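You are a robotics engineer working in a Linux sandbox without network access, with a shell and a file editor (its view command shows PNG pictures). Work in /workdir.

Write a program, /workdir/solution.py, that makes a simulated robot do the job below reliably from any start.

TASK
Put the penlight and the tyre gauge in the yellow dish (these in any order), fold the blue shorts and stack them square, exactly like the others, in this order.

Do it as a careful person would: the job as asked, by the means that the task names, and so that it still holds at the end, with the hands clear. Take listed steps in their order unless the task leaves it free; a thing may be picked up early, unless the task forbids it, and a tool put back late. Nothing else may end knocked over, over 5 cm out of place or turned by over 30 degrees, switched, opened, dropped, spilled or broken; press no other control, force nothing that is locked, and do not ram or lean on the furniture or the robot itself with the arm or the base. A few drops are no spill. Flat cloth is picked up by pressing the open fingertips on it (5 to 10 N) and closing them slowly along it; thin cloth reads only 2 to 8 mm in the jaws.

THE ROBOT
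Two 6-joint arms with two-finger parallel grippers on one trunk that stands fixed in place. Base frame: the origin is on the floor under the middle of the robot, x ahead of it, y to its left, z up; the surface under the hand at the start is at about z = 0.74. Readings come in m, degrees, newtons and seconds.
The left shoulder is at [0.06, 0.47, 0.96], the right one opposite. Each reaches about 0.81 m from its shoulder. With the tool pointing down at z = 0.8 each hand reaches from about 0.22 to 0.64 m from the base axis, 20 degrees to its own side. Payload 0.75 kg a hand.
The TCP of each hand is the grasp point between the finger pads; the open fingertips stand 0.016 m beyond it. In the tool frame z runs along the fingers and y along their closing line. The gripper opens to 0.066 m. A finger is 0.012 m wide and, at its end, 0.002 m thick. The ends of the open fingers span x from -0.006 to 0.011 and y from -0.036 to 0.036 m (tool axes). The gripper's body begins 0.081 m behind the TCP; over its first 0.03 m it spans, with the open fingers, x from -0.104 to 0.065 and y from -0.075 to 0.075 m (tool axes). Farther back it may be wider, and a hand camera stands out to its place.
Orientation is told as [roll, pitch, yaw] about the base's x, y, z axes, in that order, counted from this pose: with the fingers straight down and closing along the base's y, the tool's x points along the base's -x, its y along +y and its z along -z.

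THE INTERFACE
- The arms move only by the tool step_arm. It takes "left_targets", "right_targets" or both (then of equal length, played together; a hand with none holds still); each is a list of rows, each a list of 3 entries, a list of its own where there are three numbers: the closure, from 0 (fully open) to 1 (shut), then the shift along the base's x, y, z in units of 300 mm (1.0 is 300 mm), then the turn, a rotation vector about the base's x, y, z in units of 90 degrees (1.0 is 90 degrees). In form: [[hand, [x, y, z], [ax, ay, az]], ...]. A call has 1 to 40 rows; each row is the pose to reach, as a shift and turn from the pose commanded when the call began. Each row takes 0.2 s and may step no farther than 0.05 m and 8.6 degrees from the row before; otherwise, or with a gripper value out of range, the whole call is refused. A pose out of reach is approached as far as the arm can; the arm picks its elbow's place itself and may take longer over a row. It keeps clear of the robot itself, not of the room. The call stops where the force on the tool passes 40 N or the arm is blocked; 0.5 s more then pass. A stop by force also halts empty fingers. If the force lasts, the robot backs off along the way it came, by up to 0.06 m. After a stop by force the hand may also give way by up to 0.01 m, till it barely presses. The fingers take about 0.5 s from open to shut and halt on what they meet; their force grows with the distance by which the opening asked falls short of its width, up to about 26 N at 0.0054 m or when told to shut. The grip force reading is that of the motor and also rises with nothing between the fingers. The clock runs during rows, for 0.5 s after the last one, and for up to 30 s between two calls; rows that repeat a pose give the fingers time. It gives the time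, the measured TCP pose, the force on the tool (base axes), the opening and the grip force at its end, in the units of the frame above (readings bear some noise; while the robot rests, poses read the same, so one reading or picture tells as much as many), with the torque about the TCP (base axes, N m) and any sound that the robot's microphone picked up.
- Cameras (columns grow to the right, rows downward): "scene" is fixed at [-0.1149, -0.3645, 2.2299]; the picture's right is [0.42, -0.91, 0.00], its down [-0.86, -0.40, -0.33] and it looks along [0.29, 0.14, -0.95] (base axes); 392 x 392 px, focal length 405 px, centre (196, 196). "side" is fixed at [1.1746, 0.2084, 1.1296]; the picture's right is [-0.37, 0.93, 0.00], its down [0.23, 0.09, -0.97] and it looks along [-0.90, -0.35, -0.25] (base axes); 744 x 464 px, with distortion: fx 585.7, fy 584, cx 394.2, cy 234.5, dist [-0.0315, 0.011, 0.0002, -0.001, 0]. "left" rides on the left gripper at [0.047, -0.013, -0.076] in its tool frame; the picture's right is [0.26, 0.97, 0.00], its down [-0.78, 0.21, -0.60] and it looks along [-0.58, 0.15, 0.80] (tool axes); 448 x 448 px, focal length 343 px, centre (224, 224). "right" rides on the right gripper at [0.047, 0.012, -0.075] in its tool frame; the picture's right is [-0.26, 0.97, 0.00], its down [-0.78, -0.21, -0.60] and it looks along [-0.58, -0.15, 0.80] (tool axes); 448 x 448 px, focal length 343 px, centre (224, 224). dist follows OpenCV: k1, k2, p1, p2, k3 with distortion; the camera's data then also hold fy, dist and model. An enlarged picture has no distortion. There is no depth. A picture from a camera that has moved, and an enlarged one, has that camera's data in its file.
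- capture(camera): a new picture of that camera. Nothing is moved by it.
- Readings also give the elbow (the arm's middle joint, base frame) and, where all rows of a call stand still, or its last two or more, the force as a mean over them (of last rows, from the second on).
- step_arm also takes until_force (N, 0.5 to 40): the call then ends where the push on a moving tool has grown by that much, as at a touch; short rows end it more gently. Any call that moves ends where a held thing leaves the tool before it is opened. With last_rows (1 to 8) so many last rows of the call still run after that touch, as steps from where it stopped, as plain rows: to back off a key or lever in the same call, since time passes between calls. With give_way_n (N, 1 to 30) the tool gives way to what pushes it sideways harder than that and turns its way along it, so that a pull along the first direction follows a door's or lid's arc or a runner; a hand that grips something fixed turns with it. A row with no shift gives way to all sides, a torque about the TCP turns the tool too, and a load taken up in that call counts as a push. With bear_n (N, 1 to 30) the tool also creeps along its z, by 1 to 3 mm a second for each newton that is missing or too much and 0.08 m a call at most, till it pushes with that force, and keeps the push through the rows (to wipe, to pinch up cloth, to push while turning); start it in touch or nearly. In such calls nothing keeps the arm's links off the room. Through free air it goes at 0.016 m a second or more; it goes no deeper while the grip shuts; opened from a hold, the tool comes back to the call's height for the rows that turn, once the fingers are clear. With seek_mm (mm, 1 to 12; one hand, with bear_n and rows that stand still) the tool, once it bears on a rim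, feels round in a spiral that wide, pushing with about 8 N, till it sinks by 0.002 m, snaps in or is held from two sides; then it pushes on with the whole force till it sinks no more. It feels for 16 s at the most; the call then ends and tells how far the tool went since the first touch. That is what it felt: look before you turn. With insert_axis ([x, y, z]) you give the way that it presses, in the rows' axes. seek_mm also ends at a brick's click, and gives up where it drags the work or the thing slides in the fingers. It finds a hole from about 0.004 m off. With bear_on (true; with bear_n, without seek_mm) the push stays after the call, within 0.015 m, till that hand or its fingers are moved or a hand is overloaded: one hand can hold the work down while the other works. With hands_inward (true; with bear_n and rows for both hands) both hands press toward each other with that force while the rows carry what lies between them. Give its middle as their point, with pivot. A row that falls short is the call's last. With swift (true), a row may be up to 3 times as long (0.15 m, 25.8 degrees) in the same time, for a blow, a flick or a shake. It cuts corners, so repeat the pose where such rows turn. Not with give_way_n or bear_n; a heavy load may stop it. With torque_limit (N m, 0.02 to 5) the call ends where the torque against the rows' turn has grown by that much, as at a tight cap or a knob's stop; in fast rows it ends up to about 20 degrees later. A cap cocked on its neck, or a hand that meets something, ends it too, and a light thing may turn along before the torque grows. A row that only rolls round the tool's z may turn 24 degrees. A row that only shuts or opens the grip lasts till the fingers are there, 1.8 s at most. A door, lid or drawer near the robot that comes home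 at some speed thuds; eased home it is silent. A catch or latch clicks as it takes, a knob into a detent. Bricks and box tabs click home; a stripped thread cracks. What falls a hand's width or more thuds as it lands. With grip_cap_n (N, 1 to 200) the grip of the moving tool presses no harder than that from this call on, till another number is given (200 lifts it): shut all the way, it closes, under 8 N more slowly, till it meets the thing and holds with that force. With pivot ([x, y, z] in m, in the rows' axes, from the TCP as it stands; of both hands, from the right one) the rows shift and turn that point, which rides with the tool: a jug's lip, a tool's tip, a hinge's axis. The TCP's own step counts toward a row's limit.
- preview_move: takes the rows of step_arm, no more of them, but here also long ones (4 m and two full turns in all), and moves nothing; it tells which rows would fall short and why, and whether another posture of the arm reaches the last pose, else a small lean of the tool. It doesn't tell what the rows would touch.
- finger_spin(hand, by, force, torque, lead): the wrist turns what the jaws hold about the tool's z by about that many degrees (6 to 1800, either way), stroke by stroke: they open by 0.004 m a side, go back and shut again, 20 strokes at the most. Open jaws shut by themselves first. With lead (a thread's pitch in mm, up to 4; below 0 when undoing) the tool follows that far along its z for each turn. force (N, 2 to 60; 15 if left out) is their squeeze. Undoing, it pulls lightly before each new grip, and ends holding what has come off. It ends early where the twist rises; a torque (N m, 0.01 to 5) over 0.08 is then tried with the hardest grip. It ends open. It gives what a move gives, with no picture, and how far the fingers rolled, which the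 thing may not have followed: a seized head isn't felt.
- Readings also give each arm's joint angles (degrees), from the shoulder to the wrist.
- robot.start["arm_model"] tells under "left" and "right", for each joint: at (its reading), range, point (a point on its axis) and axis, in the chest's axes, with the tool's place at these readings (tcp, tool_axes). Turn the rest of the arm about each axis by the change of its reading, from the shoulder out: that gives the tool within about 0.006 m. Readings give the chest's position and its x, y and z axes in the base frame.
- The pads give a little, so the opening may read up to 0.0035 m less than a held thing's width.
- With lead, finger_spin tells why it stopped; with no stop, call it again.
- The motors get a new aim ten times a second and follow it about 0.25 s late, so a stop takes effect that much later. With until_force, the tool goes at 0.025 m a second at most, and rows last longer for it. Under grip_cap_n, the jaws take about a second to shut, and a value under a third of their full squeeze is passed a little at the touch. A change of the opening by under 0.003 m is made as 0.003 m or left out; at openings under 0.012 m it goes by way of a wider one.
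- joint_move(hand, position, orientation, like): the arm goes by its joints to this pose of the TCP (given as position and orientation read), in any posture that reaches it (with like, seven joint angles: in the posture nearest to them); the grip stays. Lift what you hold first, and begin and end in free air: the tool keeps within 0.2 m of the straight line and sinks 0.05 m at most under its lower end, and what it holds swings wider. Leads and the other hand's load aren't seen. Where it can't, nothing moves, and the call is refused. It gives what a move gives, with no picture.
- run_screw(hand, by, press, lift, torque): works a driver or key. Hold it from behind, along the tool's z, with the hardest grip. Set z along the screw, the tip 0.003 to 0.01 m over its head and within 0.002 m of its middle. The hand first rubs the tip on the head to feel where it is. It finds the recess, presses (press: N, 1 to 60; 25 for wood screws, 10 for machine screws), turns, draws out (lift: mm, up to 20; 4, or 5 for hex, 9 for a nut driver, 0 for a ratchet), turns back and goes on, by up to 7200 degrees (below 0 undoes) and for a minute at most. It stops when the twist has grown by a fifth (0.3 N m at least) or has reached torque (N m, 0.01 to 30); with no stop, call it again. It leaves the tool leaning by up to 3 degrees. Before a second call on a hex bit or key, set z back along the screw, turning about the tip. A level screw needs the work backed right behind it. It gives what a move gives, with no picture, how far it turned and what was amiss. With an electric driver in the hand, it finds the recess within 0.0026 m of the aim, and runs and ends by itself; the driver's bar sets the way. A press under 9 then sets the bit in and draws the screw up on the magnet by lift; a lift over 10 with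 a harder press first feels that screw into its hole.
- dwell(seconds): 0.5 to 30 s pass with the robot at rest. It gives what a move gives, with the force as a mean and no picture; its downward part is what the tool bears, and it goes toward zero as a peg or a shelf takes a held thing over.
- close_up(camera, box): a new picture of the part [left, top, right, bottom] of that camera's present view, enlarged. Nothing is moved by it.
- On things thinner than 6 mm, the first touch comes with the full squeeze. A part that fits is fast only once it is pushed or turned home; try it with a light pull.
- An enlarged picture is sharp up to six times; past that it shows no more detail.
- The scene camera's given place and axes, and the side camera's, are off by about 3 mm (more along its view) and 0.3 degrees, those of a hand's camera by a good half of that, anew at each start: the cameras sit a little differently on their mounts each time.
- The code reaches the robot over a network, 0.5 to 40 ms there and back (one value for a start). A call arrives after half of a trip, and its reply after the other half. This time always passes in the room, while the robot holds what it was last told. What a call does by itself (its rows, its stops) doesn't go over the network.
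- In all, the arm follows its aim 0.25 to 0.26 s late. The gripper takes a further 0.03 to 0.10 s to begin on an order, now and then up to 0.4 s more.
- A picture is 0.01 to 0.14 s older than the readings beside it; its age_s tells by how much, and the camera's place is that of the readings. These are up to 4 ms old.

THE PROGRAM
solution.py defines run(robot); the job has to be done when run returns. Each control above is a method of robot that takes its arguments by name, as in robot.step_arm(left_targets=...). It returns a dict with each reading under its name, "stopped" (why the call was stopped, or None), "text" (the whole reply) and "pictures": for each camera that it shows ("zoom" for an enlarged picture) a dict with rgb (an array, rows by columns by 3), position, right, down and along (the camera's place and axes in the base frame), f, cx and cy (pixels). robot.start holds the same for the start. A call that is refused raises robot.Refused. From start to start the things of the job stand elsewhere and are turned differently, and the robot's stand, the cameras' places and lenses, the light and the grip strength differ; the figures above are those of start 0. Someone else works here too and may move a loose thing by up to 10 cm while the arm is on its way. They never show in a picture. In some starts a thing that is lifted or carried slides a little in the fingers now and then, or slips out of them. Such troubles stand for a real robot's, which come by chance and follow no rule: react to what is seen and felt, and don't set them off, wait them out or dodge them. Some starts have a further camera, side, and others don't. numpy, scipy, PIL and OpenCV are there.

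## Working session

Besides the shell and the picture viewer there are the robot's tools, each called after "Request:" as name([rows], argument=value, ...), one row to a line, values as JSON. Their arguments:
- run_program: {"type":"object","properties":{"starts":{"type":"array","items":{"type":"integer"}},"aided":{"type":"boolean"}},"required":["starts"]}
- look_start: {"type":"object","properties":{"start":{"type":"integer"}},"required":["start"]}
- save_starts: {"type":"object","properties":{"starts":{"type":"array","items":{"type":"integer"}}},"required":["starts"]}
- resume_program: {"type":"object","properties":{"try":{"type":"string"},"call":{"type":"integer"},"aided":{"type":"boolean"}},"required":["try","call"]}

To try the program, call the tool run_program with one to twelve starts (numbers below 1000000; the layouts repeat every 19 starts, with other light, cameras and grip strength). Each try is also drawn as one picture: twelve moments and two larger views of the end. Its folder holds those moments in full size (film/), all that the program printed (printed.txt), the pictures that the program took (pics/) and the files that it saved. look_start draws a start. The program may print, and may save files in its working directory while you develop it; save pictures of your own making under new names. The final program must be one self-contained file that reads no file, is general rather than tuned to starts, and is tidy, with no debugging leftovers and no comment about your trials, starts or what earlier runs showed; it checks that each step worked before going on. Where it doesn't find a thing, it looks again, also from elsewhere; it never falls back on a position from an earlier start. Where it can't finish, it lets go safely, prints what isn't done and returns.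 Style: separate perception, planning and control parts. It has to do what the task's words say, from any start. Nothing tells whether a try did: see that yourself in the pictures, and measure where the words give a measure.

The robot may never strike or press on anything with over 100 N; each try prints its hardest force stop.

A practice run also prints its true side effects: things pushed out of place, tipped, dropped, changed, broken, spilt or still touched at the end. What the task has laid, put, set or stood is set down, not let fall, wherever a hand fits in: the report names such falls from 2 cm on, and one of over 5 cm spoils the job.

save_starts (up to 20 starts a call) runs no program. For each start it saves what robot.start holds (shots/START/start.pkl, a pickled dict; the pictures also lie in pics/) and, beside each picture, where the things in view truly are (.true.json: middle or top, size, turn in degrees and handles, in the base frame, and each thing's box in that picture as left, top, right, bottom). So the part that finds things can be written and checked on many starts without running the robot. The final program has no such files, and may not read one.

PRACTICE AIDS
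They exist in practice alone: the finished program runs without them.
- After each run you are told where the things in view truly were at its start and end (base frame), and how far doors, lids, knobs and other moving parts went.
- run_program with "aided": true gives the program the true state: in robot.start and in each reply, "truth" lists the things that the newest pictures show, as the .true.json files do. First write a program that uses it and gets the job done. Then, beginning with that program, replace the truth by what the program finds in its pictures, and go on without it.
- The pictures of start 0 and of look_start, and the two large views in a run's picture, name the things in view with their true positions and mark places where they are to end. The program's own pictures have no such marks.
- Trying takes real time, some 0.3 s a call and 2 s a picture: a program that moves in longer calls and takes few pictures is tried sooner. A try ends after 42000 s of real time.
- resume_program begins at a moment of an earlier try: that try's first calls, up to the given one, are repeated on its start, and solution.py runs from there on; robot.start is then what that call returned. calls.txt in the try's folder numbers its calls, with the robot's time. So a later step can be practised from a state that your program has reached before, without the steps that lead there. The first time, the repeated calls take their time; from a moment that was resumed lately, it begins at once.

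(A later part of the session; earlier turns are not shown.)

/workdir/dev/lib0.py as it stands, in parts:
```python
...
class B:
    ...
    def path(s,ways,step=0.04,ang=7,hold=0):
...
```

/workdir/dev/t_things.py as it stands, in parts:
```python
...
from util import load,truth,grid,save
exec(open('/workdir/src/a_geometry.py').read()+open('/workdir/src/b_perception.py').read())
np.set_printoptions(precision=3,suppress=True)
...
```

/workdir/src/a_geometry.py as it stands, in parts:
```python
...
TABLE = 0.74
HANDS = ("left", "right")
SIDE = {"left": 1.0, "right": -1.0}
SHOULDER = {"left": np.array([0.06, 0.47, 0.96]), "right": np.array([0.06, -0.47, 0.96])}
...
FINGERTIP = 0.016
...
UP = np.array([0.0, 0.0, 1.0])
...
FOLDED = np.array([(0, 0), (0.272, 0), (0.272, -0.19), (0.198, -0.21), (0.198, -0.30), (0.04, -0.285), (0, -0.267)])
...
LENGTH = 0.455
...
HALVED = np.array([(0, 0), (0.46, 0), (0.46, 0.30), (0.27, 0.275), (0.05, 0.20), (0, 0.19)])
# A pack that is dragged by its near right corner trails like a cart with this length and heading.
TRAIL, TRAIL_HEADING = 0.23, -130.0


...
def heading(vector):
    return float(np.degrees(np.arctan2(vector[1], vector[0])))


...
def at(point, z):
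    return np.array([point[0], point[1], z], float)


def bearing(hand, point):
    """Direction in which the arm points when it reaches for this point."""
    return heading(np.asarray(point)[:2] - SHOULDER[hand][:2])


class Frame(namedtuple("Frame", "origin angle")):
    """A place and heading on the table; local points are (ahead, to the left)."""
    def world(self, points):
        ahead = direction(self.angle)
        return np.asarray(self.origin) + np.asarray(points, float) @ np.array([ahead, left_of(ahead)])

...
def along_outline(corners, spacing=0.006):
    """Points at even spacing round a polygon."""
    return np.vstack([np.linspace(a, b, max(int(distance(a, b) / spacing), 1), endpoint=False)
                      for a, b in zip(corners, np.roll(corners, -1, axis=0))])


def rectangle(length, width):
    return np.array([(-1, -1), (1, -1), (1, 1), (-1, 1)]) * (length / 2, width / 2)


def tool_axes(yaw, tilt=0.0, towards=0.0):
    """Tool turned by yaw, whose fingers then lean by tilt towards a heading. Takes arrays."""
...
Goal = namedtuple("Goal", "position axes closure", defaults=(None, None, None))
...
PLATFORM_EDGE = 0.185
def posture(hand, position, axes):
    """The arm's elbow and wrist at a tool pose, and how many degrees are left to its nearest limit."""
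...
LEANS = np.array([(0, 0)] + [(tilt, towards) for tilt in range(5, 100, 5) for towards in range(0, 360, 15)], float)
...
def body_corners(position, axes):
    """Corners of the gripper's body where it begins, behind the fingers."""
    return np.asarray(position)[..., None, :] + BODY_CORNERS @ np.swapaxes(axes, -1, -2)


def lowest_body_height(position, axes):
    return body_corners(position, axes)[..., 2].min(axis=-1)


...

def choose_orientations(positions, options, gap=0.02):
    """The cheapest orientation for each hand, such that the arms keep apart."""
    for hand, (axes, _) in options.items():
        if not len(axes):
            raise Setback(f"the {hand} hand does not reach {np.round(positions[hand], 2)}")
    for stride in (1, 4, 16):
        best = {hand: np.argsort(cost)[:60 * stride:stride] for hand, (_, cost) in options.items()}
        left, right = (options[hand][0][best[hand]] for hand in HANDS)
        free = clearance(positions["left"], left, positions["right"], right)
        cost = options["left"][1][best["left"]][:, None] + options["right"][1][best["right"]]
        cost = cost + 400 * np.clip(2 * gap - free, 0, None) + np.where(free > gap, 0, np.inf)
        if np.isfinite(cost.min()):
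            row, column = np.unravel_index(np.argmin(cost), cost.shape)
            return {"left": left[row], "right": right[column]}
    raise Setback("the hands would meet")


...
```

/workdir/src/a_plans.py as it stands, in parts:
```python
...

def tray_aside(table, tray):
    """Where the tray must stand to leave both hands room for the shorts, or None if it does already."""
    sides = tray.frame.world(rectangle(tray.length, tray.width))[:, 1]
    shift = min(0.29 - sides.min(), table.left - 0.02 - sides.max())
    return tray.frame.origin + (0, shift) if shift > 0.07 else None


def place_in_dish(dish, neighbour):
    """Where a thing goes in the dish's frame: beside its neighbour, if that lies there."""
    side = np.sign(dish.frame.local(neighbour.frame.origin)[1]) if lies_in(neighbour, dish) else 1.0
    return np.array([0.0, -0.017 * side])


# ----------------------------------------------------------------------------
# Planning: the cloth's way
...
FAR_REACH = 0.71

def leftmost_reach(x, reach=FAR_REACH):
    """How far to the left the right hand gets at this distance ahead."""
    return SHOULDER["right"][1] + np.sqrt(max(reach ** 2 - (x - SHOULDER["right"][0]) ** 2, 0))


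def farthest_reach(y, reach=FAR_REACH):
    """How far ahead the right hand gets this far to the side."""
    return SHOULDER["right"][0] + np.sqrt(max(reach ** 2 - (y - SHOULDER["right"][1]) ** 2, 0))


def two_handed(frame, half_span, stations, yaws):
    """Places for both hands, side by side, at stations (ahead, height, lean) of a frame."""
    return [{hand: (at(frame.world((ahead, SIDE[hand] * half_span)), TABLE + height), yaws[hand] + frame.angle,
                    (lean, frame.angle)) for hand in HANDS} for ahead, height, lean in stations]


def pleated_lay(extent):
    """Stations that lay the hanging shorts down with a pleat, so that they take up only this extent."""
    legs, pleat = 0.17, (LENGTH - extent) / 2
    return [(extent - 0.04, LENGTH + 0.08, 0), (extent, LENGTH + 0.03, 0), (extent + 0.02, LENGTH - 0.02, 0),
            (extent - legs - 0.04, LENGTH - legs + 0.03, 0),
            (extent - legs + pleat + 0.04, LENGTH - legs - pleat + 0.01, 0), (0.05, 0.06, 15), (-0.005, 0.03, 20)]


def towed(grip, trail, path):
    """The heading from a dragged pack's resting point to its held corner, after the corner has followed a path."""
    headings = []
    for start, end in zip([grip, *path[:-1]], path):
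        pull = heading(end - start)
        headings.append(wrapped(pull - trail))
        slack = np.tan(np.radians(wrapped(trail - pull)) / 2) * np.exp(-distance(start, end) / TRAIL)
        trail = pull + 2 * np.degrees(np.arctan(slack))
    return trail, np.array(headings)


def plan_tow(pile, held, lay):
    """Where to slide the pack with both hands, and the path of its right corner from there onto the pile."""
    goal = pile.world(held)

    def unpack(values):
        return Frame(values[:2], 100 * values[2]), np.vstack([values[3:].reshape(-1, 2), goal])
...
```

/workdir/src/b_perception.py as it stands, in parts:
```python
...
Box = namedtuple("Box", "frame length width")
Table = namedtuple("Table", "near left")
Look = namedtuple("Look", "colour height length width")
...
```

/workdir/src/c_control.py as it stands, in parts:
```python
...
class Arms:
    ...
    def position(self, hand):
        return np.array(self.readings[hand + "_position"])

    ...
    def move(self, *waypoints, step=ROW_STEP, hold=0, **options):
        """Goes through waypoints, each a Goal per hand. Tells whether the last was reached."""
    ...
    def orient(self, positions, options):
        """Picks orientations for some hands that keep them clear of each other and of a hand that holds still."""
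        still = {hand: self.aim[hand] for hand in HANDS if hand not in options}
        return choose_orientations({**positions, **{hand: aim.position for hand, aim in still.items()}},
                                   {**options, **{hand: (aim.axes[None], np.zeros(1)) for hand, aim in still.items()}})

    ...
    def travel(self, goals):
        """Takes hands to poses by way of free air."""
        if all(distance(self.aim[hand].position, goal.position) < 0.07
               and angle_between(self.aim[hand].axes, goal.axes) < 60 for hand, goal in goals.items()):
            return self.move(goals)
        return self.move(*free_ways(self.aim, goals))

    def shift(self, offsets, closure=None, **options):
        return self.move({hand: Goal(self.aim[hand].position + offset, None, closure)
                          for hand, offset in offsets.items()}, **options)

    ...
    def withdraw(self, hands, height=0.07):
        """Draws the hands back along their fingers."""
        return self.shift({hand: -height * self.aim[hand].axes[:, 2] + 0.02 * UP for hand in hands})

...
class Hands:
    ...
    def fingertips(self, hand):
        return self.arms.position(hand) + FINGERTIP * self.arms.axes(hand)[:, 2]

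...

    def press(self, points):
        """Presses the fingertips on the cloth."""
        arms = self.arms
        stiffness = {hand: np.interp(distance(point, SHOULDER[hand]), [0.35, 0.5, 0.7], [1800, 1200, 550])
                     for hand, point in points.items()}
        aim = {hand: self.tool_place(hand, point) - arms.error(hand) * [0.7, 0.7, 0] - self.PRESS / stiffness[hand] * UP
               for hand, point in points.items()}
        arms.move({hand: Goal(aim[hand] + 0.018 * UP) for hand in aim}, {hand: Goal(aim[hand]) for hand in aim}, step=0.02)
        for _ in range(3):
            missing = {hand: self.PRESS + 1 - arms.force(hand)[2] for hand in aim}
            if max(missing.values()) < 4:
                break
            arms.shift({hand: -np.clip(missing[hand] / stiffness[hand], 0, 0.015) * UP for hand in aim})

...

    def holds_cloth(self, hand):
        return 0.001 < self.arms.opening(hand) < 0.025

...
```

View /workdir/view/a.png

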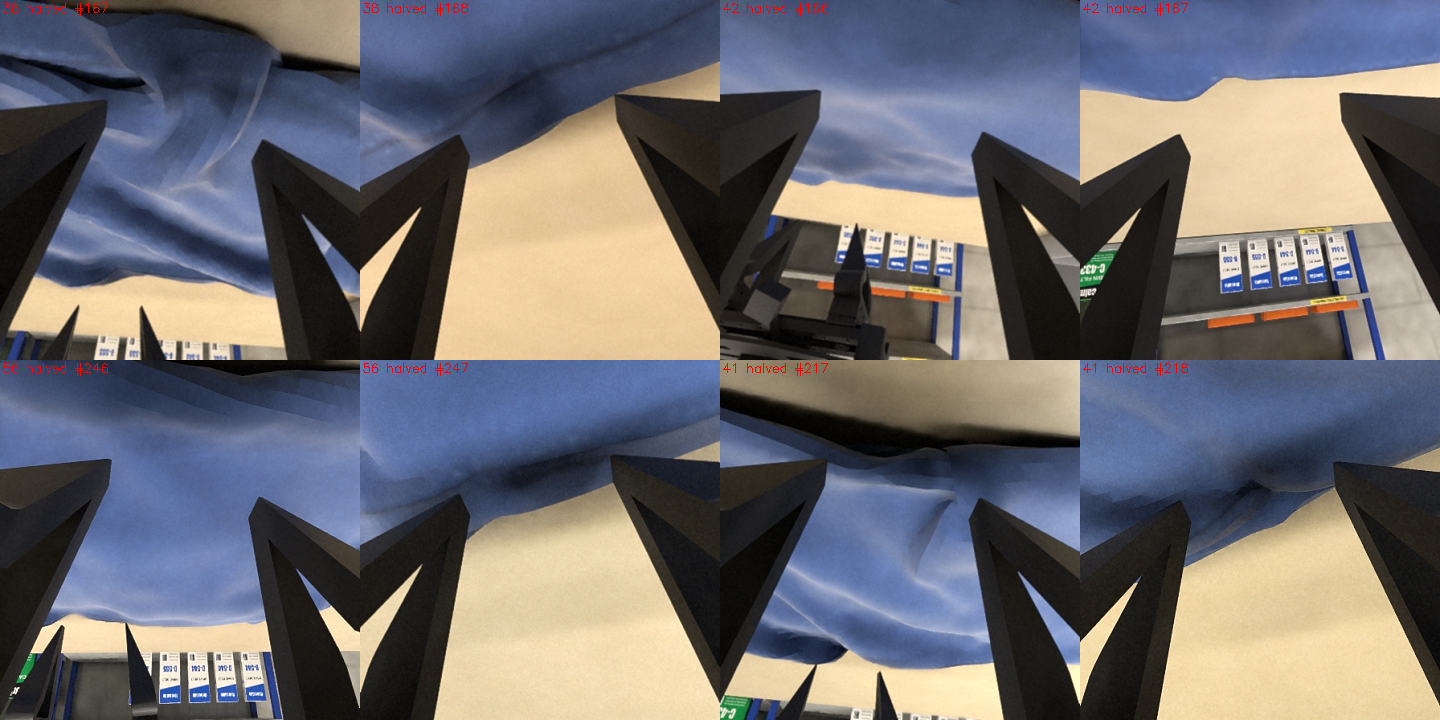

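```bash
cd /workdir; cat dev/ed.py; mkdir -p old/v14; cp src/*.py old/v14/
python3 - <<'E'
import re
p='/workdir/src/a_plans.py'; s=open(p).read()
a=s.index('def tray_aside'); b=s.index('def place_in_dish')
s=s[:a]+'''def tray_aside(table, tray):
    """The nearest place for the tray that leaves room for the shorts and keeps them in the left hand's reach."""
    rim = Frame(np.zeros(2), tray.frame.angle).world(along_outline(rectangle(tray.length, tray.width), 0.02))
    steps = np.stack(np.meshgrid(np.arange(0, 0.36, 0.01), np.arange(0, 0.36, 0.01)), -1).reshape(-1, 2)
    places = tray.frame.origin + steps
    x, y = np.moveaxis(places[:, None] + rim, -1, 0)
    in_the_way = np.maximum(0.29 - y, np.minimum(0.43 - y, table.front + 0.33 - x)).max(axis=1)
    off_table = y.max(axis=1) - (table.left - 0.01)
    too_far = np.linalg.norm(places - SHOULDER["left"][:2], axis=1) - 0.70
    cost = np.linalg.norm(steps, axis=1) + np.clip([5 * in_the_way, 20 * off_table, 20 * too_far], 0, None).sum(axis=0)
    return places[np.argmin(cost)]


'''+s[b:]
a=s.index('def leftmost_reach')
s=s[:a]+'''def leftmost_reach(x, reach=FAR_REACH):
    """How far to the left the right hand gets at this distance ahead."""
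    return SHOULDER["right"][1] + np.sqrt(max(reach ** 2 - (x - SHOULDER["right"][0]) ** 2, 0))


def room_ahead(frame, half_span, reach):
    """How far ahead of a frame both hands get, side by side."""
    rooms = []
    for hand in HANDS:
        behind, aside = frame.local(SHOULDER[hand]) - (0, SIDE[hand] * half_span)
        rooms.append(behind + np.sqrt(max(reach ** 2 - aside ** 2, 0)))
    return min(rooms)


def two_handed(frame, half_span, stations, yaws, ground=TABLE):
    """Places for both hands, side by side, at stations (ahead, height) of a frame."""
    return [{hand: (at(frame.world((ahead, SIDE[hand] * half_span)), ground + height), yaws[hand] + frame.angle)
             for hand in HANDS} for ahead, height in stations]


def outward_lay(hems, waist):
    """Stations that draw the hanging shorts away from the robot; what does not fit in between is laid in a pleat."""
    stations = [(0.24, LENGTH + 0.07), (0.25, LENGTH - 0.01), (0.36, LENGTH - 0.055), (hems + 0.225, 0.30)]
    if waist - hems < LENGTH - 0.055:
        stations.append((waist - 0.2, 0.19))
    return stations + [(waist - 0.035, 0.055), (waist, 0.035)]


def inward_lay(drop, room):
    """Stations that brush the edge of hanging cloth over the ground and then draw it down towards the robot."""
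    return [(room, drop + 0.07), (room - 0.015, drop + 0.015), (room - 0.09, drop - 0.03), (0.04, 0.06), (0.0, 0.03)]


# ----------------------------------------------------------------------------
# Planning: the pile's way
# ----------------------------------------------------------------------------

PILE_MIDDLE = np.array([0.13, -0.145])
PILE_GYRATION = 0.125


def pile_offset(frame, goal):
    """How far the pile's outline is from where it should be."""
    return np.linalg.norm(frame.world(FOLDED) - goal.world(FOLDED), axis=1).max()


def dragged(frame, holds, paths):
    """The pile's headings while points on it follow paths, and by how much an error of heading grows."""
    arms = (holds - PILE_MIDDLE) @ (1, 1j)
    inertia = PILE_GYRATION ** 2 + np.abs(arms) ** 2
    angles, growth = [np.full(len(holds), np.radians(frame.angle))], 0.0
    for step in np.moveaxis(np.diff(paths, axis=1) @ (1, 1j), 1, 0):
        moment = step * np.conj(arms * np.exp(1j * angles[-1])) / inertia
        angles.append(angles[-1] + moment.imag)
        growth = growth - moment.real
    return np.stack(angles, axis=1), np.exp(growth)


def plan_drag(frame, goal, dish):
    """The path for a fingertip on the pile that brings it closest to a goal, past the dish."""
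    spots = [(x, y) for x in np.arange(0.035, 0.24, 0.025) for y in -np.arange(0.035, 0.26, 0.025) if x < 0.17 or y > -0.16]
    bends = [(0.5, 0.0)] + [(share, bulge) for share in (0.15, 0.5, 0.85) for bulge in (0.04, 0.08, 0.14)]
    holds = np.repeat(spots, len(bends), axis=0)
    shares, bulges = np.tile(bends, (len(spots), 1)).T[..., None]
    starts, ends = frame.world(holds), goal.world(holds)
    vias = starts + shares * (ends - starts) + bulges * (1, 0)
    paths = np.concatenate([np.linspace(starts, vias, 10, endpoint=False, axis=1), np.linspace(vias, ends, 11, axis=1)], axis=1)
    angles, growth = dragged(frame, holds, paths)
    rim = dish.frame.world(along_outline(rectangle(dish.length, dish.width), 0.025)) @ (1, 1j)
    local = (rim - (paths @ (1, 1j))[..., None]) * np.exp(-1j * angles[..., None]) + (holds @ (1, 1j))[:, None, None]
    overlap = np.minimum(local.real + 0.02, 0.175 - np.abs(local.imag + 0.15)).max(axis=-1)
    overlap = (overlap - np.maximum(overlap[:, [0, -1]].max(axis=1, keepdims=True), 0).clip(max=0.02)).max(axis=1)
    reach = np.linalg.norm(paths - SHOULDER["right"][:2], axis=-1).max(axis=1)
    cost = np.abs(np.degrees(angles[:, -1]) - goal.angle) + 2 * growth + 30 * bulges[:, 0]
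    cost += 1500 * overlap.clip(0) + 30 * (reach - 0.58).clip(0) + 3000 * (reach - FAR_REACH).clip(0)
    best = np.argmin(cost)
    return [starts[best], vias[best], ends[best]]
'''
open(p,'w').write(s)

p='/workdir/src/a_geometry.py'; s=open(p).read()
s=s.replace('''# A pack that is dragged by its near right corner trails like a cart with this length and heading.
TRAIL, TRAIL_HEADING = 0.23, -130.0
''','')
s=s.replace('''def choose_orientations(''','''def drag_options(hand, points):
    """Orientations in which the fingertips can follow a path, with their costs."""
    leans = LEANS[LEANS[:, 0] <= 55]
    axes = tool_axes(np.mean([bearing(hand, point) for point in points]), leans[:, 0], leans[:, 1])
    tools = [point - FINGERTIP * axes[..., 2] for point in points]
    slack = np.min([posture(hand, tool + rise * UP, axes).slack for tool in tools for rise in (-0.02, 0.06)], axis=0)
    room = np.min([body_corners(tool, axes)[..., 0].min(axis=-1) for tool in tools], axis=0) - PLATFORM_EDGE
    usable = (slack > 1) & (room > 0) & (lowest_body_height(tools[0], axes) > points[0][2] + 0.012)
    return axes[usable], (leans[:, 0] + 3 * np.clip(8 - slack, 0, None))[usable]


def choose_orientations(''')
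open(p,'w').write(s)

p='/workdir/src/b_perception.py'; s=open(p).read()
s=s.replace('Table = namedtuple("Table", "near left")','Table = namedtuple("Table", "near left right front")')
open(p,'w').write(s)

p='/workdir/src/c_control.py'; s=open(p).read()
s=s.replace('''    def holds_cloth(self, hand):''','''    def drag(self, hand, path, force=5.0):
        """Presses the shut fingers on something flat and takes it along a path."""
        arms = self.arms
        axes = arms.orient({hand: path[0] + FINGERTIP * UP}, {hand: drag_options(hand, path)})[hand]
        arms.travel({hand: Goal(path[0] + 0.045 * UP - FINGERTIP * axes[:, 2], axes, 0.9)})
        self.press({hand: path[0]}, force)
        lead = arms.aim[hand].position - at(self.fingertips(hand) - path[0], 0) - path[0]
        arms.move(*({hand: Goal(point + lead)} for point in path[1:]), step=0.025, bear_n=force)
        arms.shift({hand: at(path[-1] - self.fingertips(hand), 0)}, bear_n=force)
        arms.aim[hand] = arms.aim[hand]._replace(position=arms.position(hand))
        arms.withdraw([hand])

    def holds_cloth(self, hand):''')
s=s.replace('def press(self, points):','def press(self, points, force=PRESS):').replace('- self.PRESS / stiffness[hand] * UP','- force / stiffness[hand] * UP').replace('hand: self.PRESS + 1 - arms','hand: force + 1 - arms')
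open(p,'w').write(s)
E
grep -n "bear_n" runs/023_start16/calls.txt | head -3; sed -n 8,26p runs/023_start16/log.txt | cut -c1-150
```

```text
def sub(path,a,b,cnt=1):
    path='/workdir/src/'+path; s=open(path).read(); assert a in s,(path,a[:60]); open(path,'w').write(s.replace(a,b) if cnt==0 else s.replace(a,b,cnt))
def between(path,a,b,new):
    path='/workdir/src/'+path; s=open(path).read(); i=s.index(a); j=s.index(b,i+1) if b else len(s); open(path,'w').write(s[:i]+new+s[j:])
PILE F([ 0.398 -0.406] 11.5) []
#8 [9.3 rt8] hover<main | r [ 0.449 -0.468  0.84 ] e[-2 -1 12] F[-1  0  0] o0.0299 g0 y11 t2
#9 [10.4 rt9] press<main | r [ 0.452 -0.467  0.8  ] e[ 0 -1 15] F[0 0 1] o0.0299 g0 y11 t1
#10 [11.2 rt9] press<main | r [ 0.452 -0.467  0.795] e[-1 -1 13] F[1 0 1] o0.0299 g0 y11 t1
#11 [11.9 rt10] press<main | r [ 0.452 -0.467  0.793] e[ 0 -1 14] F[0 0 2] o0.0299 g0 y11 t1
#12 [12.6 rt10] press<main | r [ 0.453 -0.466  0.79 ] e[ 0  0 14] F[ 0 -1  2] o0.0299 g0 y12 t1
#13 [14.1 rt13] main<run | r [ 0.415 -0.361  0.786] e[ 2 -5 10] F[ 6 -4  8] o0.0292 g0 y11 t1
DRAG [ 0.453 -0.466  0.774] [ 0.415 -0.361  0.771]
#14 [15.1 rt14] withdraw<main | r [ 0.407 -0.354  0.863] e[-5  2 -4] F[-1  0 -2] o0.0299 g0 y11 t2
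#15 [18.8 rt17] park<pieces | r [ 0.11  -0.729  1.007] e[0 1 7] F[ 1  0 -3] o0.0299 g0 y-45 t3
#16 capture scene
#17 close_up scene
PILE F([ 0.375 -0.301] -1.0) []
#18 [22.7 rt20] hover<main | r [ 0.412 -0.372  0.841] e[-1  0 13] F[0 0 2] o0.0299 g0 y-1 t1
#19 [23.8 rt21] press<main | r [ 0.414 -0.371  0.794] e[ 0  1 12] F[1 0 1] o0.0299 g0 y-1 t1
#20 [24.5 rt21] press<main | r [ 0.414 -0.371  0.789] e[ 1  1 13] F[1 1 2] o0.0299 g0 y-1 t1
#21 [25.2 rt22] press<main | r [ 0.414 -0.371  0.786] e[ 1  1 16] F[-1 -2 11] o0.0296 g0 y-1 t1
#22 [27.0 rt25] main<run | r [ 0.359 -0.266  0.787] e[ 5 -4 16] F[ 4 -4 11] o0.0289 g0 y-1 t2
DRAG [ 0.415 -0.37   0.77 ] [ 0.359 -0.266  0.771]
```

```bash
cd /workdir; for s in 8 16 18 12; do grep -E "park<" runs/023_start$s/log.txt | sed 's/.*| r//' | cut -c1-45 | tr '\n' '|'; echo; done; sed -n 10,16p runs/023_start16/calls.txt | cut -c1-200
```

```text
 [ 0.112 -0.73   1.006] e[2 0 6] F[ 1 -4  1] | [ 0.114 -0.731  0.997] e[ 4 -1 -3] F[ 1 -3  | [ 0.099 -0.718  0.98 ] e[-11  12 -20] F[ 1 -|
 [ 0.111 -0.731  1.006] e[ 1 -1  6] F[ 1 -4  | [ 0.11  -0.729  1.007] e[0 1 7] F[ 1  0 -3] | [ 0.111 -0.726  1.005] e[1 4 5] F[ 1  0 -3] | [ 0.111 -0.726  1.005] e[1 4 5] F[ 0  0 -2] | [ 0.11  -0.728  1.006] e[0 2 6] F[ 0  1 -2] | [ 0.109 -0.73   1.007] e[-1  0  7] F[ 1 -4  |
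 [ 0.113 -0.734  1.006] e[ 3 -4  6] F[ 0 -3  | [ 0.11  -0.734  1.009] e[ 0 -4  9] F[ 1 -3  | [ 0.107 -0.731  1.014] e[-3 -1 14] F[ 0 -3  | [ 0.11  -0.731  1.012] e[ 0 -1 12] F[ 1 -2  | [ 0.109 -0.728  1.009] e[-1  2  9] F[ 0  1 -| [ 0.111 -0.731  1.013] e[ 1 -1 13] F[ 0 -5  |
 [ 0.111 -0.731  1.007] e[ 1 -1  7] F[ 1 -3  | [ 0.112 -0.733  1.001] e[ 2 -3  1] F[ 2 -5  | [ 0.111 -0.731  1.001] e[ 1 -1  1] F[-1 -2  | [ 0.111 -0.733  1.002] e[ 1 -3  2] F[ 1 -4  | [ 0.11  -0.728  0.997] e[ 0  2 -3] F[ 0 -1 -| [ 0.112 -0.731  1.002] e[ 2 -1  2] F[ 1 -4  |
10 10.4 s step_arm
11 11.2 s step_arm
12 11.9 s step_arm
13 12.6 s step_arm
14 14.1 s step_arm
15 15.1 s step_arm
16 18.8 s step_arm
```

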